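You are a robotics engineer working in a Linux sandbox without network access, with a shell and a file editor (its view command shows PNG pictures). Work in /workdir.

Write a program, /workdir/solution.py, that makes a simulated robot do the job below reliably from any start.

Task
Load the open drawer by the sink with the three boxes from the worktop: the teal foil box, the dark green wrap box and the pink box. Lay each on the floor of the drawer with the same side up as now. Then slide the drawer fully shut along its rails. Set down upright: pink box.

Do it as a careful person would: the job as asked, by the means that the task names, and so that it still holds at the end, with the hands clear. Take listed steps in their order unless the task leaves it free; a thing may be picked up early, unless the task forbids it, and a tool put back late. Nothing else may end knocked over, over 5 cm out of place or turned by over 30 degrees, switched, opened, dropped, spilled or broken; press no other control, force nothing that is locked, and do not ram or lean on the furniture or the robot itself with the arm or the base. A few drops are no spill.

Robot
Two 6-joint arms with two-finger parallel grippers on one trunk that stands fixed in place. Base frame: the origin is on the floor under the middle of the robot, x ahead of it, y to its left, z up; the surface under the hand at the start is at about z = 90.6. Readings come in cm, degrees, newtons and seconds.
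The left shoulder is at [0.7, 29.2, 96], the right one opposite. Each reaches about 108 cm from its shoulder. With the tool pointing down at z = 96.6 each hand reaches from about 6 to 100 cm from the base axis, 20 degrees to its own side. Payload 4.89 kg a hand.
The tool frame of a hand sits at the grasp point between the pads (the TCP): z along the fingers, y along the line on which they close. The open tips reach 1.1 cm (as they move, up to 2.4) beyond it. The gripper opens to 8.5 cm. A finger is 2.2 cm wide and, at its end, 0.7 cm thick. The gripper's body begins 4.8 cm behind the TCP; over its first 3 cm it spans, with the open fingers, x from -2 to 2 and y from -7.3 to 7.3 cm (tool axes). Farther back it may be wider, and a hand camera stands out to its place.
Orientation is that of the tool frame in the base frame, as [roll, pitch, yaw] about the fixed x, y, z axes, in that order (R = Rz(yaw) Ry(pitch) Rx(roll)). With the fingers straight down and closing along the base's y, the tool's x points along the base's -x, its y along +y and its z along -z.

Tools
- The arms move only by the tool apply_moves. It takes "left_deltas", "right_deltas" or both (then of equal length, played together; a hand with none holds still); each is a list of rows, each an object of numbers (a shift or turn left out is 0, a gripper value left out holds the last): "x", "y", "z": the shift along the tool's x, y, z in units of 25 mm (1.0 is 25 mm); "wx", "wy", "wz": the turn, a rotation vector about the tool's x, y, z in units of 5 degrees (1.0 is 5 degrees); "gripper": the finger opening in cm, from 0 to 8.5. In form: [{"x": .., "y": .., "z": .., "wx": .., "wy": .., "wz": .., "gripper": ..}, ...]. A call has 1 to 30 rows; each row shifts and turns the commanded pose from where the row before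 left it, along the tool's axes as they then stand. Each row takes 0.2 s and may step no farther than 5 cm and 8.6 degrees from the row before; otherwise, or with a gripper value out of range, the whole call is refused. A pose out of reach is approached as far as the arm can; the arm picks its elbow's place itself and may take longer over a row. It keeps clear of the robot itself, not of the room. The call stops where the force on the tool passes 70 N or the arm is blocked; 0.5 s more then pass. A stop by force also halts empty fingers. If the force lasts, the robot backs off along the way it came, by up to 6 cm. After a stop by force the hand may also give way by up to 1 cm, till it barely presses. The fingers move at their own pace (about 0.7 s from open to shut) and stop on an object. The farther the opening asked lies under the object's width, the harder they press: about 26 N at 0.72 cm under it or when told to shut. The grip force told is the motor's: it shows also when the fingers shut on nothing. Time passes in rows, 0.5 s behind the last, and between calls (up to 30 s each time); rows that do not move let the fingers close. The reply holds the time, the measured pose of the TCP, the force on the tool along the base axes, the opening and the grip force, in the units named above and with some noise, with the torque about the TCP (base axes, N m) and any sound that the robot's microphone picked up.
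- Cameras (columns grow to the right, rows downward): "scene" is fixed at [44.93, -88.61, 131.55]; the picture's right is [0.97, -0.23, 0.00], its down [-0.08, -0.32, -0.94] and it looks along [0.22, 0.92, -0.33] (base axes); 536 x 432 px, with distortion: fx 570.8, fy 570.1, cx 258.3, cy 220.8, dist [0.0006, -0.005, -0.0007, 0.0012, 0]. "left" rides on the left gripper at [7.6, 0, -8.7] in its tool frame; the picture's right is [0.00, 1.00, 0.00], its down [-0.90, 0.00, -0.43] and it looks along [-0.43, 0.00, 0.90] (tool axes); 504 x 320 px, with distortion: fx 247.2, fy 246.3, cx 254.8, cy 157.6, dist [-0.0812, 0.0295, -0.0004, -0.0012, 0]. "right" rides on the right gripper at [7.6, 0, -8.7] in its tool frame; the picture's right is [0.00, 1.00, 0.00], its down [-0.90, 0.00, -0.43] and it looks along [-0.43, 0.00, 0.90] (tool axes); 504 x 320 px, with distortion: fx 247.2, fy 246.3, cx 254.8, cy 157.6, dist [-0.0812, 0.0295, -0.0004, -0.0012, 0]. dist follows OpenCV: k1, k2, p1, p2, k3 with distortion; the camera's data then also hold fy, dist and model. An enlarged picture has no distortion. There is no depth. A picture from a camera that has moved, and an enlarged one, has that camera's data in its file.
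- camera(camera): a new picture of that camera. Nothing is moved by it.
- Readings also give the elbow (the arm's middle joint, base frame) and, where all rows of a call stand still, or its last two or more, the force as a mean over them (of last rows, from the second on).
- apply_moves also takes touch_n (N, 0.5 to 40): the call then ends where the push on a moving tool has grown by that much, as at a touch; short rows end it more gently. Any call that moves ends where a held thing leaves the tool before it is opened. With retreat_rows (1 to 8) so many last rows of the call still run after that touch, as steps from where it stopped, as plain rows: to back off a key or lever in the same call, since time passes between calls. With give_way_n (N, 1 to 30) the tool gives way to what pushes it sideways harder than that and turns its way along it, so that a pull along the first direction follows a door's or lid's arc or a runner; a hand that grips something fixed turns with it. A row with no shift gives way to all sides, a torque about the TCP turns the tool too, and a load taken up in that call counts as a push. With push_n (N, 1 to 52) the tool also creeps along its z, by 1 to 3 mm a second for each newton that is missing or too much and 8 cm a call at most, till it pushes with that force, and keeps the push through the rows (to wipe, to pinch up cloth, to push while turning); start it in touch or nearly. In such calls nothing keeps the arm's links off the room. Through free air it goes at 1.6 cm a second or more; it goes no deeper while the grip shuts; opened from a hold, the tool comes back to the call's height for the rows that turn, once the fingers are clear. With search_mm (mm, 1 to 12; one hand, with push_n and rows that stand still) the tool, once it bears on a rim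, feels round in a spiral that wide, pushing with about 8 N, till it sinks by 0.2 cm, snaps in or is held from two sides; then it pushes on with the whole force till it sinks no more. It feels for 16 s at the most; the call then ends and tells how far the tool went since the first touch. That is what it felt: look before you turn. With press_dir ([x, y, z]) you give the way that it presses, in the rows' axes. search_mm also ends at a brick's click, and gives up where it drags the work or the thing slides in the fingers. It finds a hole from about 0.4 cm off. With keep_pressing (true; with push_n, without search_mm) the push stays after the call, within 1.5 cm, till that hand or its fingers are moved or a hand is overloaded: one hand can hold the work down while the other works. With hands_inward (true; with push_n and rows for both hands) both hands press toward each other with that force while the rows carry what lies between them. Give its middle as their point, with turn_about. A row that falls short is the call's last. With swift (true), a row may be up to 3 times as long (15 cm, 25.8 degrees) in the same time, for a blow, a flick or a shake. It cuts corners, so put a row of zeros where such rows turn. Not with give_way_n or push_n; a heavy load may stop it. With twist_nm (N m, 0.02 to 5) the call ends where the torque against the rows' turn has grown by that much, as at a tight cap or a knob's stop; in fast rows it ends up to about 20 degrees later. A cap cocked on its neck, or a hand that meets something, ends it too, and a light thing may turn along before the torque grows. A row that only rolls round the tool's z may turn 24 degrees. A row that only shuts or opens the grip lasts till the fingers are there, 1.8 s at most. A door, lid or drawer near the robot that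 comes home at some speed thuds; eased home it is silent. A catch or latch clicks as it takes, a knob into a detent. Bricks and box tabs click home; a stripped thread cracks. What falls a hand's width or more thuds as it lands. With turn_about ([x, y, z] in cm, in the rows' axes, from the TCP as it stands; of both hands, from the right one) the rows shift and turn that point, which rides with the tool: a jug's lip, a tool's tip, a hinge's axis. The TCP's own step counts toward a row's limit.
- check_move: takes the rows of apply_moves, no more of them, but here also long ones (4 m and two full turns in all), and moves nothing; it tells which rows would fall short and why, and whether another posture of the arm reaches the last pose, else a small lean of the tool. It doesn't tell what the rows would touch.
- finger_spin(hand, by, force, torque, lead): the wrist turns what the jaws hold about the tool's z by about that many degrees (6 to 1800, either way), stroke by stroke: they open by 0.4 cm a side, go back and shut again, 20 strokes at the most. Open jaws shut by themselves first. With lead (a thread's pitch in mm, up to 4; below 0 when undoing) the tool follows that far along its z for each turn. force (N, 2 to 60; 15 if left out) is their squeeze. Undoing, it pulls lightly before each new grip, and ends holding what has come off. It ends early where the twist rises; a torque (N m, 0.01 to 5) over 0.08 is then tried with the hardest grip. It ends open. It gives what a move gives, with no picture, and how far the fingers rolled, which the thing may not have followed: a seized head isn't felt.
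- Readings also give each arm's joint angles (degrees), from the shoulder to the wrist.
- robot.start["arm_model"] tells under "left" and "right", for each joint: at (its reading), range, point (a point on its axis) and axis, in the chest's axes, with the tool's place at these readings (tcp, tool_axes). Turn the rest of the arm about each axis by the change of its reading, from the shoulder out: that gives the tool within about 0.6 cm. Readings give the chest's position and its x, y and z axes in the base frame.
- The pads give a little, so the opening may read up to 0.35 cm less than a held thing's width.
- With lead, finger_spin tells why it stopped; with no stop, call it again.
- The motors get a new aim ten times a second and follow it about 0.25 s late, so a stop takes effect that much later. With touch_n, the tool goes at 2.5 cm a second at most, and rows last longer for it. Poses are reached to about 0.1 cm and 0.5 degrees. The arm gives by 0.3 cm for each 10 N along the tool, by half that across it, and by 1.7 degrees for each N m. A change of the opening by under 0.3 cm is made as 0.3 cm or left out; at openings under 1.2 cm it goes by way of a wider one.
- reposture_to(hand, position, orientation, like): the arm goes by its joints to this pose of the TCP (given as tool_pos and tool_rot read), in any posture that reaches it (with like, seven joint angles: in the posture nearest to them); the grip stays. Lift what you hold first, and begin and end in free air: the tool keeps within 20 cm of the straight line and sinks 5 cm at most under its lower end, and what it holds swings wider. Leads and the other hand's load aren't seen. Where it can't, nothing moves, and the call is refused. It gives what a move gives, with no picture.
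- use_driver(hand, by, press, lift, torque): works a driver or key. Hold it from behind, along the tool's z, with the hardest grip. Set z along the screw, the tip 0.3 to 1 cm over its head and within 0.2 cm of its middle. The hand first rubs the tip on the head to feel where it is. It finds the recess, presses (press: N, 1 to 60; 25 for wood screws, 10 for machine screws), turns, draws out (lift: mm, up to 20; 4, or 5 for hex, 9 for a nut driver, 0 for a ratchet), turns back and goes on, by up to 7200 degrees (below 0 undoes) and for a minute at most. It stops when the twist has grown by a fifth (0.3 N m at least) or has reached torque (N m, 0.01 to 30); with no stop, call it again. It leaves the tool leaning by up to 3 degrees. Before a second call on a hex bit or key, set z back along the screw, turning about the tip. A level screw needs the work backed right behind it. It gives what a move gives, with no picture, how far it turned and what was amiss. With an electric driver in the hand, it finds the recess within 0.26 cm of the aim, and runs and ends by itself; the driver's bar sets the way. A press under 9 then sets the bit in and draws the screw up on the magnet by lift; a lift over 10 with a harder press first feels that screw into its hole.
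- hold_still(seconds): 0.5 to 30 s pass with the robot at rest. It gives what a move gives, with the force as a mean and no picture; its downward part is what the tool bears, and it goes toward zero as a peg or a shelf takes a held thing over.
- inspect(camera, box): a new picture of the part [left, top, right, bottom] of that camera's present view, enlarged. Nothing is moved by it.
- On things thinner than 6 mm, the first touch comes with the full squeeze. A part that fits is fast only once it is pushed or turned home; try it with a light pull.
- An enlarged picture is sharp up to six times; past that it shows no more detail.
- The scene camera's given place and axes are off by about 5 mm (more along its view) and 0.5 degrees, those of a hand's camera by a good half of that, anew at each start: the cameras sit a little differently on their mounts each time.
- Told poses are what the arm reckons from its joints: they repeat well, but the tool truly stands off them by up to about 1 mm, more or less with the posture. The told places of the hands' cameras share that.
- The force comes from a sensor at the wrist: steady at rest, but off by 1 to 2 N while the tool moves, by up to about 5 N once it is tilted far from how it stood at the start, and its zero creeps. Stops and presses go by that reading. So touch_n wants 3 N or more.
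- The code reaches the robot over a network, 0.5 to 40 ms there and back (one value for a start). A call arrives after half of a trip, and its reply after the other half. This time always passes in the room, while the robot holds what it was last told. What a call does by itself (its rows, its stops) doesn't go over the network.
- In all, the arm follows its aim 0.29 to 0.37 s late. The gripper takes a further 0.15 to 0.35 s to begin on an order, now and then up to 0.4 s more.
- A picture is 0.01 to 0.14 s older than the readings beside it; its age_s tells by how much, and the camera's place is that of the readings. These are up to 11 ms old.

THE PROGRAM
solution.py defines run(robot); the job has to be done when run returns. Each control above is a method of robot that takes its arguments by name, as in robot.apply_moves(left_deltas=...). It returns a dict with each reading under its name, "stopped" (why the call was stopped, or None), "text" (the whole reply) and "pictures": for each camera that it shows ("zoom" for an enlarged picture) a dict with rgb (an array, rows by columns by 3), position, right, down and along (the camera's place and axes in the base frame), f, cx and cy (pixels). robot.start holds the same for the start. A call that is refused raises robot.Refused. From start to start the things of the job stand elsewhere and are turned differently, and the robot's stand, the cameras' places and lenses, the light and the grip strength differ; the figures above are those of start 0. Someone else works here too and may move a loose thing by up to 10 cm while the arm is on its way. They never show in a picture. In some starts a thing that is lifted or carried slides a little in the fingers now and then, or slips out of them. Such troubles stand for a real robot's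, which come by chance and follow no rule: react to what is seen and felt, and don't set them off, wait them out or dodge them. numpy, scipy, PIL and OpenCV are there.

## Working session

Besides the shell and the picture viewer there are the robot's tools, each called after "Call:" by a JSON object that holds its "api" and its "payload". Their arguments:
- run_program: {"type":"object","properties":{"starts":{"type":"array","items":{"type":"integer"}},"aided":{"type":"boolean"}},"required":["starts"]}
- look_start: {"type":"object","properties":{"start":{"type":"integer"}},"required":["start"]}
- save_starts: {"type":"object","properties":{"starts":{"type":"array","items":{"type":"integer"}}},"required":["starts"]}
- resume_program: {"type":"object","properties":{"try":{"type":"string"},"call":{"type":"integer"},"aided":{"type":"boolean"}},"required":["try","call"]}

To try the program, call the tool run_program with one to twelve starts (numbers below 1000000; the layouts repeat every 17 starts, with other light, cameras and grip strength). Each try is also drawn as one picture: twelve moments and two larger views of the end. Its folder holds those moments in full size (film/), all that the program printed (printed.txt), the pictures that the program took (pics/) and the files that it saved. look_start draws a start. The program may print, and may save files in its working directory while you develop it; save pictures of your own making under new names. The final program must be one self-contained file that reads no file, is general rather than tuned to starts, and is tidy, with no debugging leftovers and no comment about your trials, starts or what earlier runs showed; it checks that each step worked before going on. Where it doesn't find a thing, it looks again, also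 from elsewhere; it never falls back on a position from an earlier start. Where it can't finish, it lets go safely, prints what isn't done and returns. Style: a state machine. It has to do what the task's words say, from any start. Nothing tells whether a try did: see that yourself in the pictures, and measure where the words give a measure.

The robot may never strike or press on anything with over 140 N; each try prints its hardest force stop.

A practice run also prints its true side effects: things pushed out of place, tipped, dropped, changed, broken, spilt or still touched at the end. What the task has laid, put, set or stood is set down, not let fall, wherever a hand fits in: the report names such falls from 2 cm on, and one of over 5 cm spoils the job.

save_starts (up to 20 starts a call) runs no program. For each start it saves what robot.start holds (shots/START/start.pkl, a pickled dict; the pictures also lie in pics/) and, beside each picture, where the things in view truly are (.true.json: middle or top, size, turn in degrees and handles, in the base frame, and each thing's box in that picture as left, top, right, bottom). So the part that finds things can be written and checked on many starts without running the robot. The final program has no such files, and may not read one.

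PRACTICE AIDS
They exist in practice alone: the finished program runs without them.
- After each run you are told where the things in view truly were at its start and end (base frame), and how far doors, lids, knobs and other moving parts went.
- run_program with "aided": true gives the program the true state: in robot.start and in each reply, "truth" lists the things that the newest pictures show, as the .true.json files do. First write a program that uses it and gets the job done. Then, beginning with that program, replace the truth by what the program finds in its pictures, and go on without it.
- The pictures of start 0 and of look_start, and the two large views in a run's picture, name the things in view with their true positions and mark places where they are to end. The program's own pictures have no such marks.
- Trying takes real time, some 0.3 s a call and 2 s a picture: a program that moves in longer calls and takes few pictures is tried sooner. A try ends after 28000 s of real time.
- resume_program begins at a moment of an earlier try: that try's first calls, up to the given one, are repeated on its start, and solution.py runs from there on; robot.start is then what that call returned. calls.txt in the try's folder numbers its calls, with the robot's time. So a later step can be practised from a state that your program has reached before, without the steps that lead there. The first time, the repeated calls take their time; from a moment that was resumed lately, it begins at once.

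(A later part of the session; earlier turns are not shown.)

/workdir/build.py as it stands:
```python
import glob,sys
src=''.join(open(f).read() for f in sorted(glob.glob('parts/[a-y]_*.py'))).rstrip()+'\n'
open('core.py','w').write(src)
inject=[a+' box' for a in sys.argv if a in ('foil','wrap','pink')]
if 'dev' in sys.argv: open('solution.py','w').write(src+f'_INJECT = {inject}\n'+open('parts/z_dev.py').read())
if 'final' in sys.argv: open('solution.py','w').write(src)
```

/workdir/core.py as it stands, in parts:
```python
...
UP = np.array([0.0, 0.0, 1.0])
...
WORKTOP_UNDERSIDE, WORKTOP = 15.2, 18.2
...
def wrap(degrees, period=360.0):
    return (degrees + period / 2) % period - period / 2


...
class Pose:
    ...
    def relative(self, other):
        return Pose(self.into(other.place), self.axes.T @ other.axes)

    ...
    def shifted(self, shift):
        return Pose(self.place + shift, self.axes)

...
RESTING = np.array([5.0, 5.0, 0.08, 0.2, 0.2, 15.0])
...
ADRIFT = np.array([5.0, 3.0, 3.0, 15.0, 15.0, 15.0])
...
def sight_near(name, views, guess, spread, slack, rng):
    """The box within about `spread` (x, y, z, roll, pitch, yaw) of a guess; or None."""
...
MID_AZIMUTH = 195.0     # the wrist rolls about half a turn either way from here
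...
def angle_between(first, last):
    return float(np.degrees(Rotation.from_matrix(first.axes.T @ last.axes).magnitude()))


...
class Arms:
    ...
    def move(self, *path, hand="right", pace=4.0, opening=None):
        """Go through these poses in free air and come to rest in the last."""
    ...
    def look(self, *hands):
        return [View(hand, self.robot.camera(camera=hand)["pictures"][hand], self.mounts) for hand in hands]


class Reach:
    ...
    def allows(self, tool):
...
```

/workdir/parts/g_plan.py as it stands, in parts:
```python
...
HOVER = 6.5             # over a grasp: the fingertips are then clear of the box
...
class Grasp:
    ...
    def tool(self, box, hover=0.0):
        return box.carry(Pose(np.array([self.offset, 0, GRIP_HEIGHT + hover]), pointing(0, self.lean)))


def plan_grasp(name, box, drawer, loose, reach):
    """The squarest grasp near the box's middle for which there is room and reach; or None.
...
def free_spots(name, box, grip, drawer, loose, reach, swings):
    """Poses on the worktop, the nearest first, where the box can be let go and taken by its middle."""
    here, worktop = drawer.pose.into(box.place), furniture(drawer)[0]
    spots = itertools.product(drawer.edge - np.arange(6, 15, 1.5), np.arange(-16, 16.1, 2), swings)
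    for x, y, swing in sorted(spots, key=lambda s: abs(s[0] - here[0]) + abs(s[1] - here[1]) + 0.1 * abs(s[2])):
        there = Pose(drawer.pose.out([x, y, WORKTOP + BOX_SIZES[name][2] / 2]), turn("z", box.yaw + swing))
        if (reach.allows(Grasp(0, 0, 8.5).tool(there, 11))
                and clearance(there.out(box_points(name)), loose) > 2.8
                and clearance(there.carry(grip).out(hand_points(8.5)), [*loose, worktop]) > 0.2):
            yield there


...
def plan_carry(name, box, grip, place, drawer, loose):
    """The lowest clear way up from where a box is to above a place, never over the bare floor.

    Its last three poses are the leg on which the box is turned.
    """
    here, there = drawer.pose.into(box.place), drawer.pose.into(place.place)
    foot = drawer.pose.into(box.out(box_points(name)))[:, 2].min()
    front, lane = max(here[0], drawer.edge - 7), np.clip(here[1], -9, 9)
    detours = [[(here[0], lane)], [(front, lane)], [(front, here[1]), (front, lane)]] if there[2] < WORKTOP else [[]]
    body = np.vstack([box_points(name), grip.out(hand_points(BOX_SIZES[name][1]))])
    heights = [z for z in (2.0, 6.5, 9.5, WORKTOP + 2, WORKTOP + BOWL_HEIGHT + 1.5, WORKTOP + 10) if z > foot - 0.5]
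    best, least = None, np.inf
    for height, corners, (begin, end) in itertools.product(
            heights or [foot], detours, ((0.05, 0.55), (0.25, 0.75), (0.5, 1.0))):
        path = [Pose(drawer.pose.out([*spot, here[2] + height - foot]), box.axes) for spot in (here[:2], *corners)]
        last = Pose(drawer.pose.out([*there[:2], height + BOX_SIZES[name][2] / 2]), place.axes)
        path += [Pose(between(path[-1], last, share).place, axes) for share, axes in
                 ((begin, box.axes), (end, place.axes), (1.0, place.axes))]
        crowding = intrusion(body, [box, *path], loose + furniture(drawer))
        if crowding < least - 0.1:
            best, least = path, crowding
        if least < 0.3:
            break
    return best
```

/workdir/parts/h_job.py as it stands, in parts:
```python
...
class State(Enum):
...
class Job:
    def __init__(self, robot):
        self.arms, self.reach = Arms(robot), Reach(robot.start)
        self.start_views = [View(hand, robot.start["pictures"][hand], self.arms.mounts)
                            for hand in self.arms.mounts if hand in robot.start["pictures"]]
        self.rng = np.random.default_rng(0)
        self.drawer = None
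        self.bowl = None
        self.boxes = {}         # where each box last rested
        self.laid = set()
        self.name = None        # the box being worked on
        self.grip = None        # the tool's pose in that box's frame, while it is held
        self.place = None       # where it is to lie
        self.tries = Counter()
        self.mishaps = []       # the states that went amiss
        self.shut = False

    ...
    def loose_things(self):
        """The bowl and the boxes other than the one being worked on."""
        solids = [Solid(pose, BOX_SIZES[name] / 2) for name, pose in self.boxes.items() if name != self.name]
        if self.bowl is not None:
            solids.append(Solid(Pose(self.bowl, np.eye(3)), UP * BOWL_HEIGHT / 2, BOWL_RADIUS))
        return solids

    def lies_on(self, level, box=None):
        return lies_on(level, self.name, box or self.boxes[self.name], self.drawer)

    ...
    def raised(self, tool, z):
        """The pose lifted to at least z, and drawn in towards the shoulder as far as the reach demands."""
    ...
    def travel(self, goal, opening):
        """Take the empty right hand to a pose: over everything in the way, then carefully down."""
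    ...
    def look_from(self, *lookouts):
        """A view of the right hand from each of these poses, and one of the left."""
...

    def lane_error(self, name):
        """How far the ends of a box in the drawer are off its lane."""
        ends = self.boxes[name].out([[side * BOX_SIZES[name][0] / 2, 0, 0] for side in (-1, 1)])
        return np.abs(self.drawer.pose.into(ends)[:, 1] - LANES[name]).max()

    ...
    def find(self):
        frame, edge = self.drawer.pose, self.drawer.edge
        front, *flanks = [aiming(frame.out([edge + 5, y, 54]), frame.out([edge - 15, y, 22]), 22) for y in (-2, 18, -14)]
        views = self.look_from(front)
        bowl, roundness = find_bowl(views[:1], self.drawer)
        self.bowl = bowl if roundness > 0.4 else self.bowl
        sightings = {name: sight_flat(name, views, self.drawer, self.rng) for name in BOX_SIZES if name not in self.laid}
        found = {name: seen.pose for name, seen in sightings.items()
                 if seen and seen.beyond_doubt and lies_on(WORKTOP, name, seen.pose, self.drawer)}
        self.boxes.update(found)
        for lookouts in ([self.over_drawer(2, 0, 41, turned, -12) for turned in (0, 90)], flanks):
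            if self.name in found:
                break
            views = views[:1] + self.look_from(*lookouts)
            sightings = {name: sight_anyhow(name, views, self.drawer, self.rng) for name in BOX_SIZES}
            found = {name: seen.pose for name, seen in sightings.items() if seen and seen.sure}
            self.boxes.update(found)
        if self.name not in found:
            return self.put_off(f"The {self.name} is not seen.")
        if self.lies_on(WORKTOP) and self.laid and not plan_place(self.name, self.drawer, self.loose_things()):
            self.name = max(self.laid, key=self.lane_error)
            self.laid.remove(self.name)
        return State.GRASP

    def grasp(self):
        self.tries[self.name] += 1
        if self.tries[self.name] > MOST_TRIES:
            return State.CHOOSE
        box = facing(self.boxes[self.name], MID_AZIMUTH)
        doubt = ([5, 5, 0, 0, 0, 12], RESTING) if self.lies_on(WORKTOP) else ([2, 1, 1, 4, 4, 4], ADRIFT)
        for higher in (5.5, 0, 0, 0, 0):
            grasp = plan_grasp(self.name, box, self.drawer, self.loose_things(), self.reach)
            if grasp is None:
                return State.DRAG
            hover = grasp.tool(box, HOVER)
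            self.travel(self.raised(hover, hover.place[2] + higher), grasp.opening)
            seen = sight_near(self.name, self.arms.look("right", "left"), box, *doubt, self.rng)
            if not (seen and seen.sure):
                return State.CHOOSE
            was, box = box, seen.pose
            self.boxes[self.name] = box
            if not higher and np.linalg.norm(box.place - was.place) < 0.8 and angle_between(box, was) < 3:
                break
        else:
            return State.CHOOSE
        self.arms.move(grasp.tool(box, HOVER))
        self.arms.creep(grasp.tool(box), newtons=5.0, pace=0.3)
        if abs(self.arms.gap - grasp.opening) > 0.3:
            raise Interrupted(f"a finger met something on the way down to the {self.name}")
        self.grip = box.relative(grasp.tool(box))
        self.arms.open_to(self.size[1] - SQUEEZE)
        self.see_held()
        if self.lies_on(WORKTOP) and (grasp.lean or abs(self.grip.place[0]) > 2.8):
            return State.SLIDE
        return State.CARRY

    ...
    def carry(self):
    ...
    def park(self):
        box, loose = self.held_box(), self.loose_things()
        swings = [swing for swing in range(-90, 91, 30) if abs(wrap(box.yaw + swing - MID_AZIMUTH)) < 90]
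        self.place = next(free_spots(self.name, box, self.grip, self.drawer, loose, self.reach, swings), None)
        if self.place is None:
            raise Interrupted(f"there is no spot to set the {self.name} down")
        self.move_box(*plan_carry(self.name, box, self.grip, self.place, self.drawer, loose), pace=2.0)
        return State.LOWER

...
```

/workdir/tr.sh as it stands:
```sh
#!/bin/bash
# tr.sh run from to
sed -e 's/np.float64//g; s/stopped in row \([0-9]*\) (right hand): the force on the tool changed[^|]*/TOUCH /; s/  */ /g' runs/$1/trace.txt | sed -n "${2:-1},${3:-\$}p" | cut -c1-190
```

View /workdir/v/a.png

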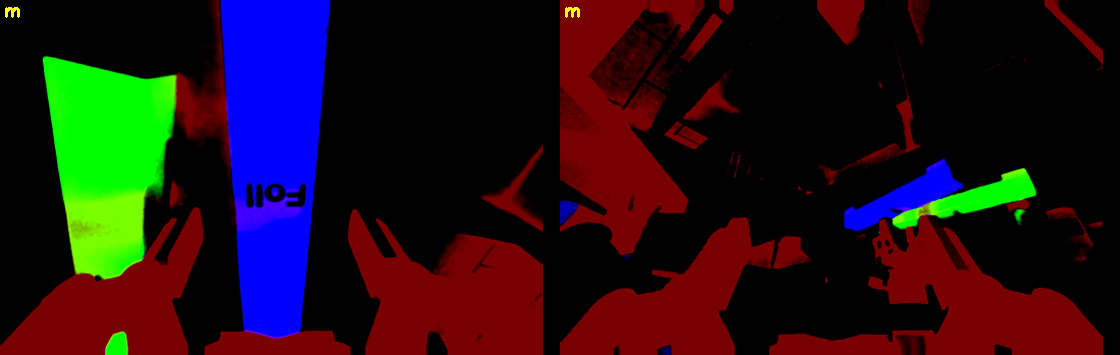

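```bash
cd /workdir && cat > ed.py <<'EOF'
def sub(path, old, new):
    path = "/workdir/parts/" + path
    s = open(path).read()
    assert s.count(old) == 1, (path, old, s.count(old))
    open(path, "w").write(s.replace(old, new))
def between(path, start, end, new):
    path = "/workdir/parts/" + path
    s = open(path).read()
    i = s.index(start); j = s.index(end, i)
    open(path, "w").write(s[:i] + new + s[j:])
EOF
python3 - <<'EOF'
from ed import *
p = "h_job.py"
between(p, "        doubt = ([5, 5", "        self.arms.move(grasp.tool(box, HOVER))", '''        for higher in (5.5, 0, 0, 0, 0):
            grasp = plan_grasp(self.name, box, self.drawer, self.loose_things(), self.reach)
            if grasp is None:
                return State.DRAG
            hover = grasp.tool(box, HOVER)
            self.travel(self.raised(hover, hover.place[2] + higher), grasp.opening)
            seen = self.see_again(box)
            if seen is None:
                return State.CHOOSE
            moved = box.relative(seen).place
            if not higher and abs(moved[0]) < 2.5:      # from so close, the box's ends are out of sight
                seen = seen.shifted(-moved[0] * box.axes[:, 0])
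            stayed = np.linalg.norm(seen.place - box.place) < 0.8 and angle_between(box, seen) < 4
            box = self.boxes[self.name] = seen
            if stayed and not higher:
                break
        else:
            return State.CHOOSE
''')
sub(p, '''    def lane_error(self, name):''', '''    def see_again(self, box):
        """The box's pose, if it is still seen near this one; else None."""
        views = self.arms.look("right", "left")
        if self.lies_on(WORKTOP, box) or self.lies_on(0, box):
            seen = sight_near(self.name, views, box, [5, 5, 0, 0, 0, 12], RESTING, self.rng)
        else:
            seen = sight_near(self.name, views + self.overviews, box, [1, 1, 1, 2, 2, 2], ADRIFT, self.rng)
        return seen.pose if seen and seen.sure else None

    def lane_error(self, name):''')
sub(p, '''            views = views[:1] + self.look_from(*lookouts)
''', '''            views = views[:1] + self.look_from(*lookouts)
            self.overviews = views[:-1]
''')
sub(p, '''        self.bowl = None
''', '''        self.bowl = None
        self.overviews = []     # the views in which a stray box was last found
''')
sub(p, "if abs(wrap(box.yaw + swing - MID_AZIMUTH)) < 90]", "if abs(wrap(box.yaw + swing - MID_AZIMUTH)) < 130]")
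p = "g_plan.py"
sub(p, '''        if (reach.allows(Grasp(0, 0, 8.5).tool(there, 11))
''', '''        if (reach.allows(Grasp(0, 0, 8.5).tool(there, 11)) and reach.allows(there.shifted(UP * HOVER).carry(grip))
''')
sub(p, "(2.0, 6.5, 9.5, WORKTOP + 2,", "(6.5, 9.5, WORKTOP + 2,")
EOF
python3 build.py dev && python3 t_cov.py && python3 build.py dev
```

```text
('foil box', 'direct') 183
('foil box', 'slide') 29
('pink box', 'direct') 206
('pink box', 'slide') 8
('wrap box', 'direct') 32
('wrap box', 'slide') 302
```

Call:
{"api": "run_program", "payload": {"starts": [39,41,42,43,44,45,46,47,48,49,50,51], "aided": true}}

```text
start 39: the program ran to its end; ended at 229 s after 137 calls; force stops 0; side effects: none; picture: runs/015_start39/film.png
truly, at the start (base frame, cm): foil box middle [84.1, -10.9, 93.9], turned -32.0 degrees; wrap cabinet drawer inside top [62.8, -2.2, 73.2], turned -135.0 degrees; wrap box middle [98.9, -10.7, 93.9], turned 135.0 degrees; zip bags box middle [68.1, -37.7, 95.4], turned -72.0 degrees; wrap cabinet drawer middle [60.0, 0.6, 77.0], slid to 39.0 (shut 0.0, open 40.0); lemon end middle [82.9, -31.5, 93.0], turned 135.0 degrees; carrot top middle [83.8, -35.0, 93.0], turned 135.0 degrees
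truly, at the end (base frame, cm): foil box middle [83.1, -33.3, 75.7], turned -135.0 degrees; wrap box middle [93.7, -22.7, 75.7], turned 45.0 degrees; zip bags box middle [88.5, -28.0, 77.2], turned -45.0 degrees; wrap cabinet drawer middle [87.6, -27.0, 77.0], slid to 0.0 (shut 0.0, open 40.0); scrap bowl middle [84.4, -33.0, 93.5], turned 135.0 degrees; carrot top middle [83.8, -35.0, 93.0], turned 135.0 degrees
truly, parts that move: wrap cabinet drawer slides from 0 (shut) to 400 (open) mm: 390 at the start, -0 to 390 on the way, 0 at the end; tray cabinet drawer slides from 0 (shut) to 400 (open) mm: 0 at the start, 0 to 0 on the way, 0 at the end; wrap cabinet door turns from 0 (shut) to 100 (open) degrees: 0 at the start, 0 to 0 on the way, 0 at the end; syrup pump slides from 0 (shut) to 13 (open) mm: -0 at the start, -0 to -0 on the way, -0 at the end; kitchen tap spout turns from 0 (shut) to 60 (open) degrees: 0 at the start, 0 to 0 on the way, 0 at the end
[228.9] All three boxes are in the drawer and it is shut.

start 41: the program ran to its end; ended at 223 s after 130 calls; force stops 0; side effects: none; picture: runs/015_start41/film.png
truly, at the start (base frame, cm): foil box middle [81.4, -13.8, 93.9], turned 129.0 degrees; wrap cabinet drawer inside top [62.8, -2.2, 73.2], turned -135.0 degrees; wrap box middle [99.5, -10.1, 93.9], turned 135.0 degrees; zip bags box middle [68.0, -37.7, 95.4], turned -37.0 degrees; wrap cabinet drawer middle [60.0, 0.6, 77.0], slid to 39.0 (shut 0.0, open 40.0)
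truly, at the end (base frame, cm): foil box middle [83.2, -33.2, 75.7], turned 46.0 degrees; wrap box middle [93.8, -22.6, 75.7], turned 45.0 degrees; zip bags box middle [88.4, -27.7, 77.2], turned -45.0 degrees; wrap cabinet drawer middle [87.6, -27.0, 77.0], slid to 0.0 (shut 0.0, open 40.0); lemon end middle [83.5, -30.9, 93.0], turned 135.0 degrees; scrap bowl middle [85.0, -32.4, 93.5], turned 135.0 degrees; cucumber end middle [87.0, -31.9, 93.0], turned 135.0 degrees; carrot top middle [84.4, -34.4, 93.0], turned 135.0 degrees
truly, parts that move: wrap cabinet drawer slides from 0 (shut) to 400 (open) mm: 390 at the start, -0 to 390 on the way, 0 at the end; tray cabinet drawer slides from 0 (shut) to 400 (open) mm: 0 at the start, 0 to 0 on the way, 0 at the end; wrap cabinet door turns from 0 (shut) to 100 (open) degrees: 0 at the start, 0 to 0 on the way, 0 at the end; syrup pump slides from 0 (shut) to 13 (open) mm: -0 at the start, -0 to -0 on the way, -0 at the end; kitchen tap spout turns from 0 (shut) to 60 (open) degrees: 0 at the start, 0 to 0 on the way, 0 at the end
[222.8] All three boxes are in the drawer and it is shut.

start 42: the program ran to its end; ended at 244 s after 149 calls; force stops 0; side effects: none; picture: runs/015_start42/film.png
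truly, at the start (base frame, cm): foil box middle [79.8, -15.0, 93.9], turned 135.0 degrees; wrap cabinet drawer inside top [55.7, -2.2, 73.2], turned -135.0 degrees; wrap box middle [92.8, -9.7, 93.9], turned 135.0 degrees; zip bags box middle [63.5, -38.3, 95.4], turned 135.0 degrees; wrap cabinet drawer middle [52.9, 0.6, 77.0], slid to 39.0 (shut 0.0, open 40.0); lemon end middle [76.9, -30.5, 93.0], turned 135.0 degrees; carrot top middle [77.8, -34.0, 93.0], turned 135.0 degrees; scrap bowl middle [78.3, -32.0, 93.5], turned 135.0 degrees
truly, at the end (base frame, cm): foil box middle [75.9, -33.0, 75.7], turned 45.0 degrees; wrap box middle [86.5, -22.5, 75.7], turned 45.0 degrees; zip bags box middle [81.2, -27.7, 77.2], turned 135.0 degrees; wrap cabinet drawer middle [80.5, -27.0, 77.0], slid to 0.0 (shut 0.0, open 40.0); scrap bowl middle [78.3, -32.0, 93.5], turned 135.0 degrees; carrot top middle [77.8, -34.0, 93.0], turned 135.0 degrees
truly, parts that move: wrap cabinet drawer slides from 0 (shut) to 400 (open) mm: 390 at the start, -0 to 390 on the way, 0 at the end; tray cabinet drawer slides from 0 (shut) to 400 (open) mm: 0 at the start, 0 to 0 on the way, 0 at the end; wrap cabinet door turns from 0 (shut) to 100 (open) degrees: 0 at the start, 0 to 0 on the way, 0 at the end; syrup pump slides from 0 (shut) to 13 (open) mm: -0 at the start, -0 to -0 on the way, -0 at the end; kitchen tap spout turns from 0 (shut) to 60 (open) degrees: 0 at the start, 0 to 0 on the way, 0 at the end
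[244.1] All three boxes are in the drawer and it is shut.

start 43: the program ran to its end; ended at 271 s after 163 calls; force stops 0; side effects: none; picture: runs/015_start43/film.png
truly, at the start (base frame, cm): foil box middle [82.9, -4.5, 93.9], turned -36.0 degrees; wrap cabinet drawer inside top [59.2, 1.4, 73.2], turned -135.0 degrees; wrap box middle [96.0, -6.5, 93.9], turned 135.0 degrees; zip bags box middle [64.4, -37.7, 95.4], turned -123.0 degrees; wrap cabinet drawer middle [56.5, 4.1, 77.0], slid to 39.0 (shut 0.0, open 40.0); lemon end middle [80.0, -27.3, 93.0], turned 135.0 degrees; carrot top middle [81.0, -30.8, 93.0], turned 135.0 degrees; scrap bowl middle [81.5, -28.8, 93.5], turned 135.0 degrees; cucumber end middle [83.6, -28.3, 93.0], turned 135.0 degrees
truly, at the end (base frame, cm): foil box middle [79.4, -29.4, 75.7], turned -135.0 degrees; wrap box middle [90.0, -18.8, 75.7], turned 45.0 degrees; zip bags box middle [84.8, -24.1, 77.2], turned 135.0 degrees; wrap cabinet drawer middle [84.1, -23.5, 77.0], slid to 0.0 (shut 0.0, open 40.0); lemon end middle [80.0, -27.3, 93.0], turned 135.0 degrees; scrap bowl middle [81.5, -28.8, 93.5], turned 135.0 degrees; cucumber end middle [83.6, -28.3, 93.0], turned 135.0 degrees
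truly, parts that move: wrap cabinet drawer slides from 0 (shut) to 400 (open) mm: 390 at the start, -0 to 390 on the way, 0 at the end; tray cabinet drawer slides from 0 (shut) to 400 (open) mm: 0 at the start, 0 to 0 on the way, 0 at the end; wrap cabinet door turns from 0 (shut) to 100 (open) degrees: 0 at the start, 0 to 0 on the way, 0 at the end; syrup pump slides from 0 (shut) to 13 (open) mm: -0 at the start, -0 to -0 on the way, -0 at the end; kitchen tap spout turns from 0 (shut) to 60 (open) degrees: 0 at the start, 0 to 0 on the way, 0 at the end
[271.4] All three boxes are in the drawer and it is shut.

start 44: the program ran to its end; ended at 241 s after 145 calls; force stops 0; side effects: none; picture: runs/015_start44/film.png
truly, at the start (base frame, cm): foil box middle [77.6, -17.1, 93.9], turned 135.0 degrees; wrap cabinet drawer inside top [55.7, -2.2, 73.2], turned -135.0 degrees; wrap box middle [90.7, -11.8, 93.9], turned 135.0 degrees; zip bags box middle [61.5, -41.6, 95.4], turned -16.0 degrees; wrap cabinet drawer middle [52.9, 0.6, 77.0], slid to 39.0 (shut 0.0, open 40.0); lemon end middle [74.7, -32.6, 93.0], turned 135.0 degrees; carrot top middle [75.7, -36.1, 93.0], turned 135.0 degrees; scrap bowl middle [76.2, -34.1, 93.5], turned 135.0 degrees
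truly, at the end (base frame, cm): foil box middle [75.8, -32.9, 75.7], turned 45.0 degrees; wrap box middle [86.3, -22.2, 75.7], turned 45.0 degrees; zip bags box middle [81.2, -27.7, 77.2], turned -45.0 degrees; wrap cabinet drawer middle [80.5, -27.0, 77.0], slid to 0.0 (shut 0.0, open 40.0); lemon end middle [74.7, -32.6, 93.0], turned 135.0 degrees; scrap bowl middle [76.2, -34.1, 93.5], turned 135.0 degrees; cucumber end middle [78.3, -33.6, 93.0], turned 135.0 degrees
truly, parts that move: wrap cabinet drawer slides from 0 (shut) to 400 (open) mm: 390 at the start, -0 to 390 on the way, 0 at the end; tray cabinet drawer slides from 0 (shut) to 400 (open) mm: 0 at the start, 0 to 0 on the way, 0 at the end; wrap cabinet door turns from 0 (shut) to 100 (open) degrees: 0 at the start, 0 to 0 on the way, 0 at the end; syrup pump slides from 0 (shut) to 13 (open) mm: -0 at the start, -0 to -0 on the way, -0 at the end; kitchen tap spout turns from 0 (shut) to 60 (open) degrees: 0 at the start, 0 to 0 on the way, 0 at the end
[240.9] All three boxes are in the drawer and it is shut.

start 45: the program ran to its end; ended at 248 s after 145 calls; force stops 0; side effects: none; picture: runs/015_start45/film.png
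truly, at the start (base frame, cm): foil box middle [77.5, -17.3, 93.9], turned 135.0 degrees; wrap cabinet drawer inside top [55.7, -2.2, 73.2], turned -135.0 degrees; wrap box middle [90.6, -12.0, 93.9], turned 135.0 degrees; zip bags box middle [60.4, -40.3, 95.4], turned -15.0 degrees; wrap cabinet drawer middle [52.9, 0.6, 77.0], slid to 39.0 (shut 0.0, open 40.0); lemon end middle [74.6, -32.7, 93.0], turned 135.0 degrees; scrap bowl middle [76.1, -34.2, 93.5], turned 135.0 degrees; carrot top middle [75.5, -36.3, 93.0], turned 135.0 degrees; cucumber end middle [78.1, -33.7, 93.0], turned 135.0 degrees
truly, at the end (base frame, cm): foil box middle [76.7, -33.8, 75.7], turned 45.0 degrees; wrap box middle [87.1, -23.0, 75.7], turned 45.0 degrees; zip bags box middle [82.1, -28.5, 77.2], turned -45.0 degrees; wrap cabinet drawer middle [80.5, -27.0, 77.0], slid to 0.0 (shut 0.0, open 40.0); scrap bowl middle [76.1, -34.2, 93.5], turned 135.0 degrees
truly, parts that move: wrap cabinet drawer slides from 0 (shut) to 400 (open) mm: 390 at the start, -0 to 390 on the way, 0 at the end; tray cabinet drawer slides from 0 (shut) to 400 (open) mm: 0 at the start, 0 to 0 on the way, 0 at the end; wrap cabinet door turns from 0 (shut) to 100 (open) degrees: 0 at the start, 0 to 0 on the way, 0 at the end; syrup pump slides from 0 (shut) to 13 (open) mm: -0 at the start, -0 to -0 on the way, -0 at the end; kitchen tap spout turns from 0 (shut) to 60 (open) degrees: 0 at the start, 0 to 0 on the way, 0 at the end
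[247.7] All three boxes are in the drawer and it is shut.

start 46: the program ran to its end; ended at 256 s after 147 calls; force stops 0; side effects: none; picture: runs/015_start46/film.png
truly, at the start (base frame, cm): foil box middle [86.1, -15.8, 93.9], turned 135.0 degrees; wrap cabinet drawer inside top [62.8, -2.2, 73.2], turned -135.0 degrees; wrap box middle [99.1, -10.5, 93.9], turned 135.0 degrees; zip bags box middle [66.8, -41.1, 95.4], turned 132.0 degrees; wrap cabinet drawer middle [60.0, 0.6, 77.0], slid to 39.0 (shut 0.0, open 40.0)
truly, at the end (base frame, cm): foil box middle [83.6, -33.7, 75.7], turned 45.0 degrees; wrap box middle [94.1, -23.0, 75.7], turned 45.0 degrees; zip bags box middle [88.8, -28.4, 77.2], turned 135.0 degrees; wrap cabinet drawer middle [87.6, -27.0, 77.0], slid to 0.0 (shut 0.0, open 40.0); scrap bowl middle [84.6, -32.7, 93.5], turned 135.0 degrees; carrot top middle [84.1, -34.8, 93.0], turned 135.0 degrees
truly, parts that move: wrap cabinet drawer slides from 0 (shut) to 400 (open) mm: 390 at the start, -0 to 390 on the way, 0 at the end; tray cabinet drawer slides from 0 (shut) to 400 (open) mm: 0 at the start, 0 to 0 on the way, 0 at the end; wrap cabinet door turns from 0 (shut) to 100 (open) degrees: 0 at the start, 0 to 0 on the way, 0 at the end; syrup pump slides from 0 (shut) to 13 (open) mm: -0 at the start, -0 to -0 on the way, -0 at the end; kitchen tap spout turns from 0 (shut) to 60 (open) degrees: 0 at the start, 0 to 0 on the way, 0 at the end
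[255.5] All three boxes are in the drawer and it is shut.

start 47: the program ran to its end; ended at 228 s after 134 calls; force stops 0; side effects: none; picture: runs/015_start47/film.png
truly, at the start (base frame, cm): foil box middle [80.4, -14.4, 93.9], turned 135.0 degrees; wrap cabinet drawer inside top [55.7, -2.2, 73.2], turned -135.0 degrees; wrap box middle [93.5, -9.1, 93.9], turned 135.0 degrees; zip bags box middle [61.6, -40.4, 95.4], turned 28.0 degrees; wrap cabinet drawer middle [52.9, 0.6, 77.0], slid to 39.0 (shut 0.0, open 40.0); lemon end middle [77.5, -29.8, 93.0], turned 135.0 degrees; scrap bowl middle [79.0, -31.3, 93.5], turned 135.0 degrees; carrot top middle [78.4, -33.4, 93.0], turned 135.0 degrees; cucumber end middle [81.0, -30.8, 93.0], turned 135.0 degrees
truly, at the end (base frame, cm): foil box middle [76.4, -33.6, 75.7], turned 45.0 degrees; wrap box middle [87.1, -23.1, 75.7], turned 45.0 degrees; zip bags box middle [81.6, -28.2, 77.2], turned -45.0 degrees; wrap cabinet drawer middle [80.5, -27.0, 77.0], slid to 0.0 (shut 0.0, open 40.0); lemon end middle [77.5, -29.8, 93.0], turned 135.0 degrees; scrap bowl middle [79.0, -31.3, 93.5], turned 135.0 degrees; cucumber end middle [81.0, -30.8, 93.0], turned 135.0 degrees; carrot top middle [78.4, -33.4, 93.0], turned 135.0 degrees
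truly, parts that move: wrap cabinet drawer slides from 0 (shut) to 400 (open) mm: 390 at the start, -0 to 390 on the way, 0 at the end; tray cabinet drawer slides from 0 (shut) to 400 (open) mm: 0 at the start, 0 to 0 on the way, 0 at the end; wrap cabinet door turns from 0 (shut) to 100 (open) degrees: 0 at the start, 0 to 0 on the way, 0 at the end; syrup pump slides from 0 (shut) to 13 (open) mm: -0 at the start, -0 to -0 on the way, -0 at the end; kitchen tap spout turns from 0 (shut) to 60 (open) degrees: 0 at the start, 0 to 0 on the way, 0 at the end
[227.6] All three boxes are in the drawer and it is shut.

start 48: the program ran to its end; ended at 262 s after 154 calls; force stops 0; side effects: none; picture: runs/015_start48/film.png
truly, at the start (base frame, cm): foil box middle [83.4, -14.9, 93.9], turned 141.0 degrees; wrap cabinet drawer inside top [59.2, -5.7, 73.2], turned -135.0 degrees; wrap box middle [95.0, -14.6, 93.9], turned 135.0 degrees; zip bags box middle [62.1, -43.6, 95.4], turned -76.0 degrees; wrap cabinet drawer middle [56.5, -3.0, 77.0], slid to 39.0 (shut 0.0, open 40.0); carrot top middle [80.0, -38.9, 93.0], turned 135.0 degrees; lemon end middle [79.1, -35.4, 93.0], turned 135.0 degrees; scrap bowl middle [80.5, -36.8, 93.5], turned 135.0 degrees; cucumber end middle [82.6, -36.3, 93.0], turned 135.0 degrees; kitchen tap spout middle [64.5, -85.7, 113.9], turned to 0.0 degrees (shut 0.0, open 60.0)
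truly, at the end (base frame, cm): foil box middle [80.1, -37.0, 75.7], turned 45.0 degrees; wrap box middle [90.7, -26.4, 75.7], turned 45.0 degrees; zip bags box middle [85.6, -31.8, 77.2], turned 135.0 degrees; wrap cabinet drawer middle [84.1, -30.5, 77.0], slid to 0.0 (shut 0.0, open 40.0); scrap bowl middle [80.5, -36.8, 93.5], turned 135.0 degrees
truly, parts that move: wrap cabinet drawer slides from 0 (shut) to 400 (open) mm: 390 at the start, -0 to 390 on the way, 0 at the end; kitchen tap spout turns from 0 (shut) to 60 (open) degrees: 0 at the start, 0 to 0 on the way, 0 at the end; tray cabinet drawer slides from 0 (shut) to 400 (open) mm: 0 at the start, 0 to 0 on the way, 0 at the end; syrup pump slides from 0 (shut) to 13 (open) mm: -0 at the start, -0 to -0 on the way, -0 at the end; wrap cabinet door turns from 0 (shut) to 100 (open) degrees: 0 at the start, 0 to 0 on the way, 0 at the end
[261.7] All three boxes are in the drawer and it is shut.

start 49: the program ran to its end; ended at 248 s after 145 calls; force stops 0; side effects: none; picture: runs/015_start49/film.png
truly, at the start (base frame, cm): foil box middle [79.1, -15.7, 93.9], turned 135.0 degrees; wrap cabinet drawer inside top [55.7, -2.2, 73.2], turned -135.0 degrees; wrap box middle [92.1, -10.4, 93.9], turned 135.0 degrees; zip bags box middle [60.0, -38.5, 95.4], turned -33.0 degrees; wrap cabinet drawer middle [52.9, 0.6, 77.0], slid to 39.0 (shut 0.0, open 40.0); lemon end middle [76.2, -31.2, 93.0], turned 135.0 degrees; carrot top middle [77.1, -34.7, 93.0], turned 135.0 degrees; scrap bowl middle [77.6, -32.7, 93.5], turned 135.0 degrees; cucumber end middle [79.7, -32.1, 93.0], turned 135.0 degrees
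truly, at the end (base frame, cm): foil box middle [76.4, -33.4, 75.7], turned 44.0 degrees; wrap box middle [87.2, -22.9, 75.7], turned 45.0 degrees; zip bags box middle [81.9, -28.3, 77.2], turned -45.0 degrees; wrap cabinet drawer middle [80.5, -27.0, 77.0], slid to 0.0 (shut 0.0, open 40.0); lemon end middle [76.2, -31.2, 93.0], turned 135.0 degrees; scrap bowl middle [77.6, -32.7, 93.5], turned 135.0 degrees; cucumber end middle [79.7, -32.1, 93.0], turned 135.0 degrees
truly, parts that move: wrap cabinet drawer slides from 0 (shut) to 400 (open) mm: 390 at the start, -0 to 390 on the way, 0 at the end; tray cabinet drawer slides from 0 (shut) to 400 (open) mm: 0 at the start, 0 to 0 on the way, 0 at the end; wrap cabinet door turns from 0 (shut) to 100 (open) degrees: 0 at the start, 0 to 0 on the way, 0 at the end; syrup pump slides from 0 (shut) to 13 (open) mm: -0 at the start, -0 to -0 on the way, -0 at the end; kitchen tap spout turns from 0 (shut) to 60 (open) degrees: 0 at the start, 0 to 0 on the way, 0 at the end
[247.7] All three boxes are in the drawer and it is shut.

start 50: the program ran to its end; ended at 257 s after 146 calls; force stops 0; side effects: none; picture: runs/015_start50/film.png
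truly, at the start (base frame, cm): foil box middle [84.9, -16.9, 93.9], turned 135.0 degrees; wrap cabinet drawer inside top [62.8, -2.2, 73.2], turned -135.0 degrees; wrap box middle [98.0, -11.6, 93.9], turned 135.0 degrees; zip bags box middle [68.3, -42.1, 95.4], turned 96.0 degrees; wrap cabinet drawer middle [60.0, 0.6, 77.0], slid to 39.0 (shut 0.0, open 40.0); carrot top middle [83.0, -35.9, 93.0], turned 135.0 degrees; lemon end middle [82.0, -32.4, 93.0], turned 135.0 degrees; scrap bowl middle [83.5, -33.9, 93.5], turned 135.0 degrees; cucumber end middle [85.5, -33.3, 93.0], turned 135.0 degrees; kitchen tap spout middle [68.0, -82.2, 113.9], turned to 0.0 degrees (shut 0.0, open 60.0)
truly, at the end (base frame, cm): foil box middle [83.3, -33.6, 75.7], turned 45.0 degrees; wrap box middle [93.9, -23.0, 75.7], turned 45.0 degrees; zip bags box middle [88.6, -28.2, 77.2], turned -45.0 degrees; wrap cabinet drawer middle [87.6, -27.0, 77.0], slid to 0.0 (shut 0.0, open 40.0); lemon end middle [82.0, -32.4, 93.0], turned 135.0 degrees; scrap bowl middle [83.5, -33.9, 93.5], turned 135.0 degrees
truly, parts that move: wrap cabinet drawer slides from 0 (shut) to 400 (open) mm: 390 at the start, -0 to 390 on the way, 0 at the end; kitchen tap spout turns from 0 (shut) to 60 (open) degrees: 0 at the start, 0 to 0 on the way, 0 at the end; tray cabinet drawer slides from 0 (shut) to 400 (open) mm: 0 at the start, 0 to 0 on the way, 0 at the end; wrap cabinet door turns from 0 (shut) to 100 (open) degrees: 0 at the start, 0 to 0 on the way, 0 at the end; syrup pump slides from 0 (shut) to 13 (open) mm: -0 at the start, -0 to -0 on the way, -0 at the end
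[256.6] All three boxes are in the drawer and it is shut.

start 51: the program ran to its end; ended at 245 s after 146 calls; force stops 0; side effects: none; picture: runs/015_start51/film.png
truly, at the start (base frame, cm): foil box middle [82.8, -12.0, 93.9], turned 135.0 degrees; wrap cabinet drawer inside top [55.7, -2.2, 73.2], turned -135.0 degrees; wrap box middle [95.9, -6.6, 93.9], turned 135.0 degrees; zip bags box middle [62.9, -37.1, 95.4], turned -28.0 degrees; wrap cabinet drawer middle [52.9, 0.6, 77.0], slid to 39.0 (shut 0.0, open 40.0); lemon end middle [79.9, -27.4, 93.0], turned 135.0 degrees; carrot top middle [80.8, -30.9, 93.0], turned 135.0 degrees; scrap bowl middle [81.4, -28.9, 93.5], turned 135.0 degrees; cucumber end middle [83.4, -28.4, 93.0], turned 135.0 degrees
truly, at the end (base frame, cm): foil box middle [76.7, -33.7, 75.7], turned 45.0 degrees; wrap box middle [87.3, -23.0, 75.7], turned 45.0 degrees; zip bags box middle [82.0, -28.5, 77.2], turned -45.0 degrees; wrap cabinet drawer middle [80.5, -27.0, 77.0], slid to 0.0 (shut 0.0, open 40.0); lemon end middle [79.9, -27.4, 93.0], turned 135.0 degrees; scrap bowl middle [81.4, -28.9, 93.5], turned 135.0 degrees; cucumber end middle [83.4, -28.4, 93.0], turned 135.0 degrees; carrot top middle [80.8, -30.9, 93.0], turned 135.0 degrees
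truly, parts that move: wrap cabinet drawer slides from 0 (shut) to 400 (open) mm: 390 at the start, -0 to 390 on the way, 0 at the end; tray cabinet drawer slides from 0 (shut) to 400 (open) mm: 0 at the start, 0 to 0 on the way, 0 at the end; wrap cabinet door turns from 0 (shut) to 100 (open) degrees: 0 at the start, 0 to 0 on the way, 0 at the end; syrup pump slides from 0 (shut) to 13 (open) mm: -0 at the start, -0 to -0 on the way, -0 at the end
[245.4] All three boxes are in the drawer and it is shut.
```

```bash
cd /workdir && python3 scan.py 015 | cut -c1-200 | head -50; for d in runs/015_*; do echo $d $(grep -c "^PARK" $d/trace.txt) $(grep -c "^SLIDE" $d/trace.txt) $(grep -c "^GRASP" $d/trace.txt) $(grep -c "^FIND" $d/trace.txt); done
```

```text
015_start39 moved foil call 14 grasp foil box [-2.6 -5.9  0. ] tilt 0; slid foil call 29 carry [ 0.  -0.   0.6] tilt 0; slid foil call 36 lower [0.  0.1 0.5] tilt 0
015_start41 
015_start42 moved wrap call 63 grasp wrap box [-2.9  9.3  0. ] tilt 0
015_start43 slid wrap call 75 carry [0.  0.  0.7] tilt 0; slid zip  call 105 carry [ 1.6 -0.   2. ] tilt 0; slid zip  call 137 carry [-0.3 -0.2  2.5] tilt 10; slid zip  call 144 lower [-0.1  0.1  0.7]
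015_start44 
015_start45 
015_start46 
015_start47 moved foil call 14 grasp foil box [-4.   4.1  0. ] tilt 0; slid wrap call 82 lower [ 0.  -0.   0.6] tilt 0; slid zip  call 109 carry [-0.1  0.1  0.5] tilt 0
015_start48 moved foil call 14 grasp foil box [3.7 3.8 0. ] tilt 0; moved foil call 17 grasp foil box [3.2 3.  0. ] tilt 0; slid wrap call 99 carry [-0.3  0.   2.2] tilt 7; slid zip  call 138 lower [-
015_start49 slid wrap call 71 slide [-0.3 -0.1  0.6] tilt 0
015_start50 slid foil call 41 carry [-0.6  0.   2.8] tilt 5; slid wrap call 94 lower [ 0.  -0.   0.8] tilt 0
015_start51 
runs/015_start39 0 1 4 3
runs/015_start41 0 1 4 3
runs/015_start42 0 2 5 3
runs/015_start43 1 1 5 4
runs/015_start44 0 2 5 3
runs/015_start45 0 2 5 3
runs/015_start46 0 2 5 3
runs/015_start47 0 1 4 3
runs/015_start48 0 2 5 3
runs/015_start49 0 2 5 3
runs/015_start50 0 2 5 3
runs/015_start51 0 2 5 3
```

View /workdir/runs/015_start43/film.png

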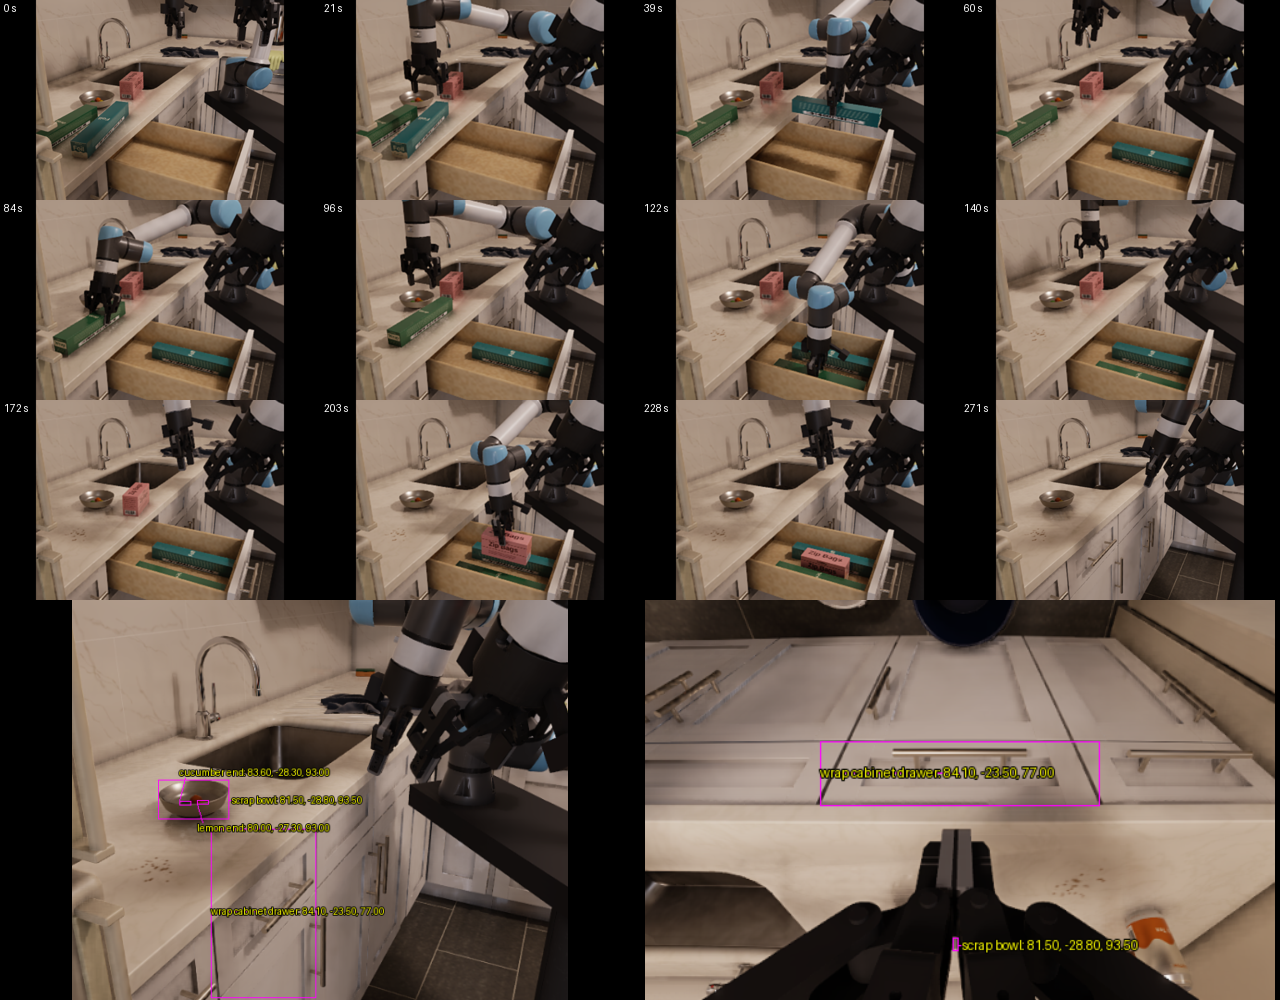

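```bash
cd /workdir && for a in "015_start50 41" "015_start48 99" "015_start43 137"; do set -- $a; echo == $1; ./tr.sh $1 | awk -v n=$2 '{l[NR]=$0} $1==n && $2 ~ /^t/ {k=NR} END{for(i=k-6;i<=k+9;i++) print l[i]}' | cut -c1-160; done
```

```text
== 015_start50
 sight_near foil box [-22.49 -5.91 20.7 ] [ 0.32 -0.52 89.65] r0.78 s0.82 err [-0.14 -0.05 0.49 -0.36] ttilt 0
CARRY foil box
 plan_place [3.23 7.5 2.5 ]
 plan_carry ['[-22.49 -5.91 22.85]', '[-22.49 -5.91 22.85]', '[-21.21 -5.24 22.85]', '[-8.35 1.47 22.77]', '[ 3.23 7.5 22.7 ]']
 38 t60.5 4r [-22.52 -5.6 23.55] [-179.7, 0.2, -135.2] F [0.4, 0.7, -2.6] gap 4.92 13.3 | [-22.54 -5.77 22.31] 135.0 0
 sight_near foil box [-22.48 -5.91 22.8 ] [ 0.29 -0.55 89.66] r0.83 s0.82 err [-0.14 -0.06 0.49 -0.35] ttilt 0
 41 t65.6 21r [ 3.59 7.39 23.6 ] [-179.7, 0.6, 135.2] F [-0.1, 1.0, -2.7] gap 4.92 12.1 | [ 2.77 7.39 19.61] 45.0 5
LOWER foil box
 sight_near foil box [ 2.75 7.33 20.14] [0.21 4.27 0.21] r0.89 s0.73 err [-0.02 -0.07 0.54 0.19] ttilt 5
 44 t68.3 9r [ 3.78 7.57 14.49] [-179.9, -3.6, 134.7] F [0.3, 0.3, -3.0] gap 4.92 11.7 | [ 3.19 7.53 10.51] 45.0 1
 sight_near foil box [ 3.35 7.48 10.92] [-0.05 0.88 -0.33] r0.80 s0.85 err [ 0.16 -0.05 0.42 -0.35] ttilt 1
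 47 t70.1 4r [ 3.57 7.63 14.54] [-179.8, -4.5, 135.2] F [1.0, 0.8, -2.5] gap 4.92 11.7 | [ 3.05 7.68 10.51] 45.0 0
 48 t74.2 17r 7.0 [3.66 7.6 7.16] [-179.8, -4.5, 135.2] F [0.6, 1.1, -2.4] gap 4.92 11.8 | [3.12 7.6 3.11] 45.0 0
 49 t76.5 18r 4.0 [3.64 7.69 6.07] [-179.7, -4.5, 134.7] F [1.0, 0.5, -2.3] gap 4.92 12.0 TOUCH | [3.19 7.68 2.11] 45.0 0
 50 t78.2 3r [3.64 7.69 6.06] [-179.7, -4.5, 134.7] F [0.8, 0.6, 0.1] gap 6.11 0.0 | [3.19 7.68 2.01] 45.0 0
 51 t80.3 7r [ 3.67 7.67 12.6 ] [-179.7, -4.5, 134.7] F [-0.3, 0.5, -0.9] gap 6.11 0.1 | [3.19 7.68 2.01] 45.0 0
== 015_start48
 sight_near wrap box [-24.01 -11.75 20.64] [ 0.15 -0.06 90.15] r0.86 s0.79 err [0.22 0.04 0.22 0.18] ttilt 0
CARRY wrap box
 plan_place [ 3.27 -7.5 2.5 ]
 plan_carry ['[-24.01 -11.75 22.72]', '[-24.01 -9. 22.72]', '[-22.65 -8.92 22.72]', '[-9.01 -8.17 22.71]', '[ 3.27 -7.5 22.7 ]']
 96 t146.1 5r [-24.03 -9.07 23.14] [-179.9, 0.0, -134.8] F [-0.1, 0.2, -2.6] gap 4.93 13.6 | [-24.04 -9.21 22.42] 135.0 0
 sight_near wrap box [-24.09 -9.06 22.64] [ 0.2 -0.05 90.13] r0.86 s0.73 err [0.15 0.05 0.22 0.16] ttilt 0
 99 t151.0 20r [ 3.3 -7.51 23.37] [180.0, -0.3, 135.3] F [0.3, -0.4, -2.2] gap 5.0 16.0 | [ 2.83 -7.53 20.42] 47.0 7
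LOWER wrap box
 sight_near wrap box [ 2.85 -7.53 20.77] [0.28 5.86 1.64] r0.91 s0.84 err [ 0.02 -0. 0.35 -0.34] ttilt 7
 102 t153.8 10r [ 3.45 -7.56 13.62] [179.5, -5.9, 133.6] F [0.6, -0.3, -2.4] gap 5.0 16.2 | [ 3.26 -7.53 10.62] 45.0 2
 sight_near wrap box [ 3.36 -7.62 11.1 ] [-0.19 0.47 0.29] r0.89 s0.82 err [ 0.1 -0.09 0.39 0.32] ttilt 2
 105 t155.4 4r [ 3.33 -7.42 13.63] [179.8, -6.4, 133.0] F [0.3, 0.2, -2.1] gap 5.0 16.0 | [ 3.11 -7.39 10.62] 45.0 2
 106 t159.4 17r 7.0 [ 3.34 -7.49 6.26] [179.8, -6.4, 133.5] F [0.1, 0.0, -1.9] gap 5.0 16.5 | [ 3.18 -7.46 3.32] 45.0 2
 107 t161.4 19r 4.0 [ 3.33 -7.49 5.31] [179.8, -6.4, 133.5] F [0.4, -0.3, -2.2] gap 5.0 16.5 TOUCH | [ 3.18 -7.46 2.32] 45.0 2
 108 t163.0 3r [ 3.33 -7.49 5.31] [179.8, -6.4, 133.5] F [0.4, -0.3, 0.5] gap 6.12 0.0 | [ 3.18 -7.46 2.22] 45.0 0
 109 t165.0 7r [ 3.33 -7.49 11.81] [179.8, -6.4, 133.5] F [-0.2, 0.3, -0.4] gap 6.12 0.0 | [ 3.18 -7.46 2.22] 45.0 0
== 015_start43
 sight_near pink box [-20.89 10.06 22.1 ] [ 0.36 0.15 101.44] r0.87 s0.85 err [ 0.18 -0.14 0.23 0.34] ttilt 0
CARRY pink box
 plan_place [ 3.28 -0. 4. ]
 plan_carry ['[-20.89 10.06 24.24]', '[-20.89 9. 24.24]', '[-19.68 8.55 24.24]', '[-7.6 4.05 24.22]', '[ 3.28 -0. 24.2 ]']
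 134 t195.1 5r [-21. 8.98 24.84] [-179.9, 0.0, -123.7] F [0.2, -0.3, -2.4] gap 5.97 8.7 | [-20.92 8.94 23.77] -124.0 0
 sight_near pink box [-20.86 9.05 23.99] [ 0.25 0.22 101.56] r0.89 s0.84 err [ 0.1 -0.08 0.22 0.46] ttilt 0
 137 t200.1 21r [ 3.27 0.22 25.06] [179.6, -0.1, 135.1] F [0.2, -1.0, -2.6] gap 6.01 9.6 | [ 2.93 0.28 21.47] 136.0 10
LOWER pink box
 sight_near pink box [ 3.03 0.12 21.76] [-0.12 9.7 0.57] r0.90 s0.88 err [ 0.1 -0.16 0.3 -0.53] ttilt 10
 140 t202.9 10r [ 2.98 0.12 15.79] [180.0, -9.9, 134.0] F [-0.2, 0.3, -2.0] gap 6.01 8.8 | [ 3.28 0.21 12.17] 134.0 3
 sight_near pink box [ 3.29 0.04 12.5 ] [ 0.57 0.18 -0.46] r0.92 s0.89 err [ 0.01 -0.17 0.34 0.44] ttilt 3
 143 t204.4 4r [ 2.97 0.13 15.77] [179.5, -10.1, 134.6] F [-0.1, -0.2, -2.6] gap 6.01 8.9 | [ 3.28 0.21 12.17] 135.0 2
 144 t208.5 17r 7.0 [2.9 0.04 8.5 ] [179.5, -10.1, 134.6] F [0.3, 0.0, -2.5] gap 5.91 7.4 | [3.21 0. 4.17] 135.0 0
 145 t209.9 19r 4.0 [2.89 0.07 8.02] [179.5, -10.1, 134.6] F [-0.2, 0.0, -2.1] gap 5.91 7.4 TOUCH | [3.21 0. 3.77] 135.0 0
 sight_near pink box [ 3.24 -0.03 4.07] [ 0.03 -0.31 -0.14] r0.90 s0.70 err [ 0.03 -0.03 0.3 -0.24] ttilt 0
 148 t211.7 3r [2.89 0.07 8.04] [179.5, -10.1, 134.6] F [-0.1, 0.3, 0.4] gap 7.13 0.1 | [3.21 0. 3.67] 135.0 0
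```

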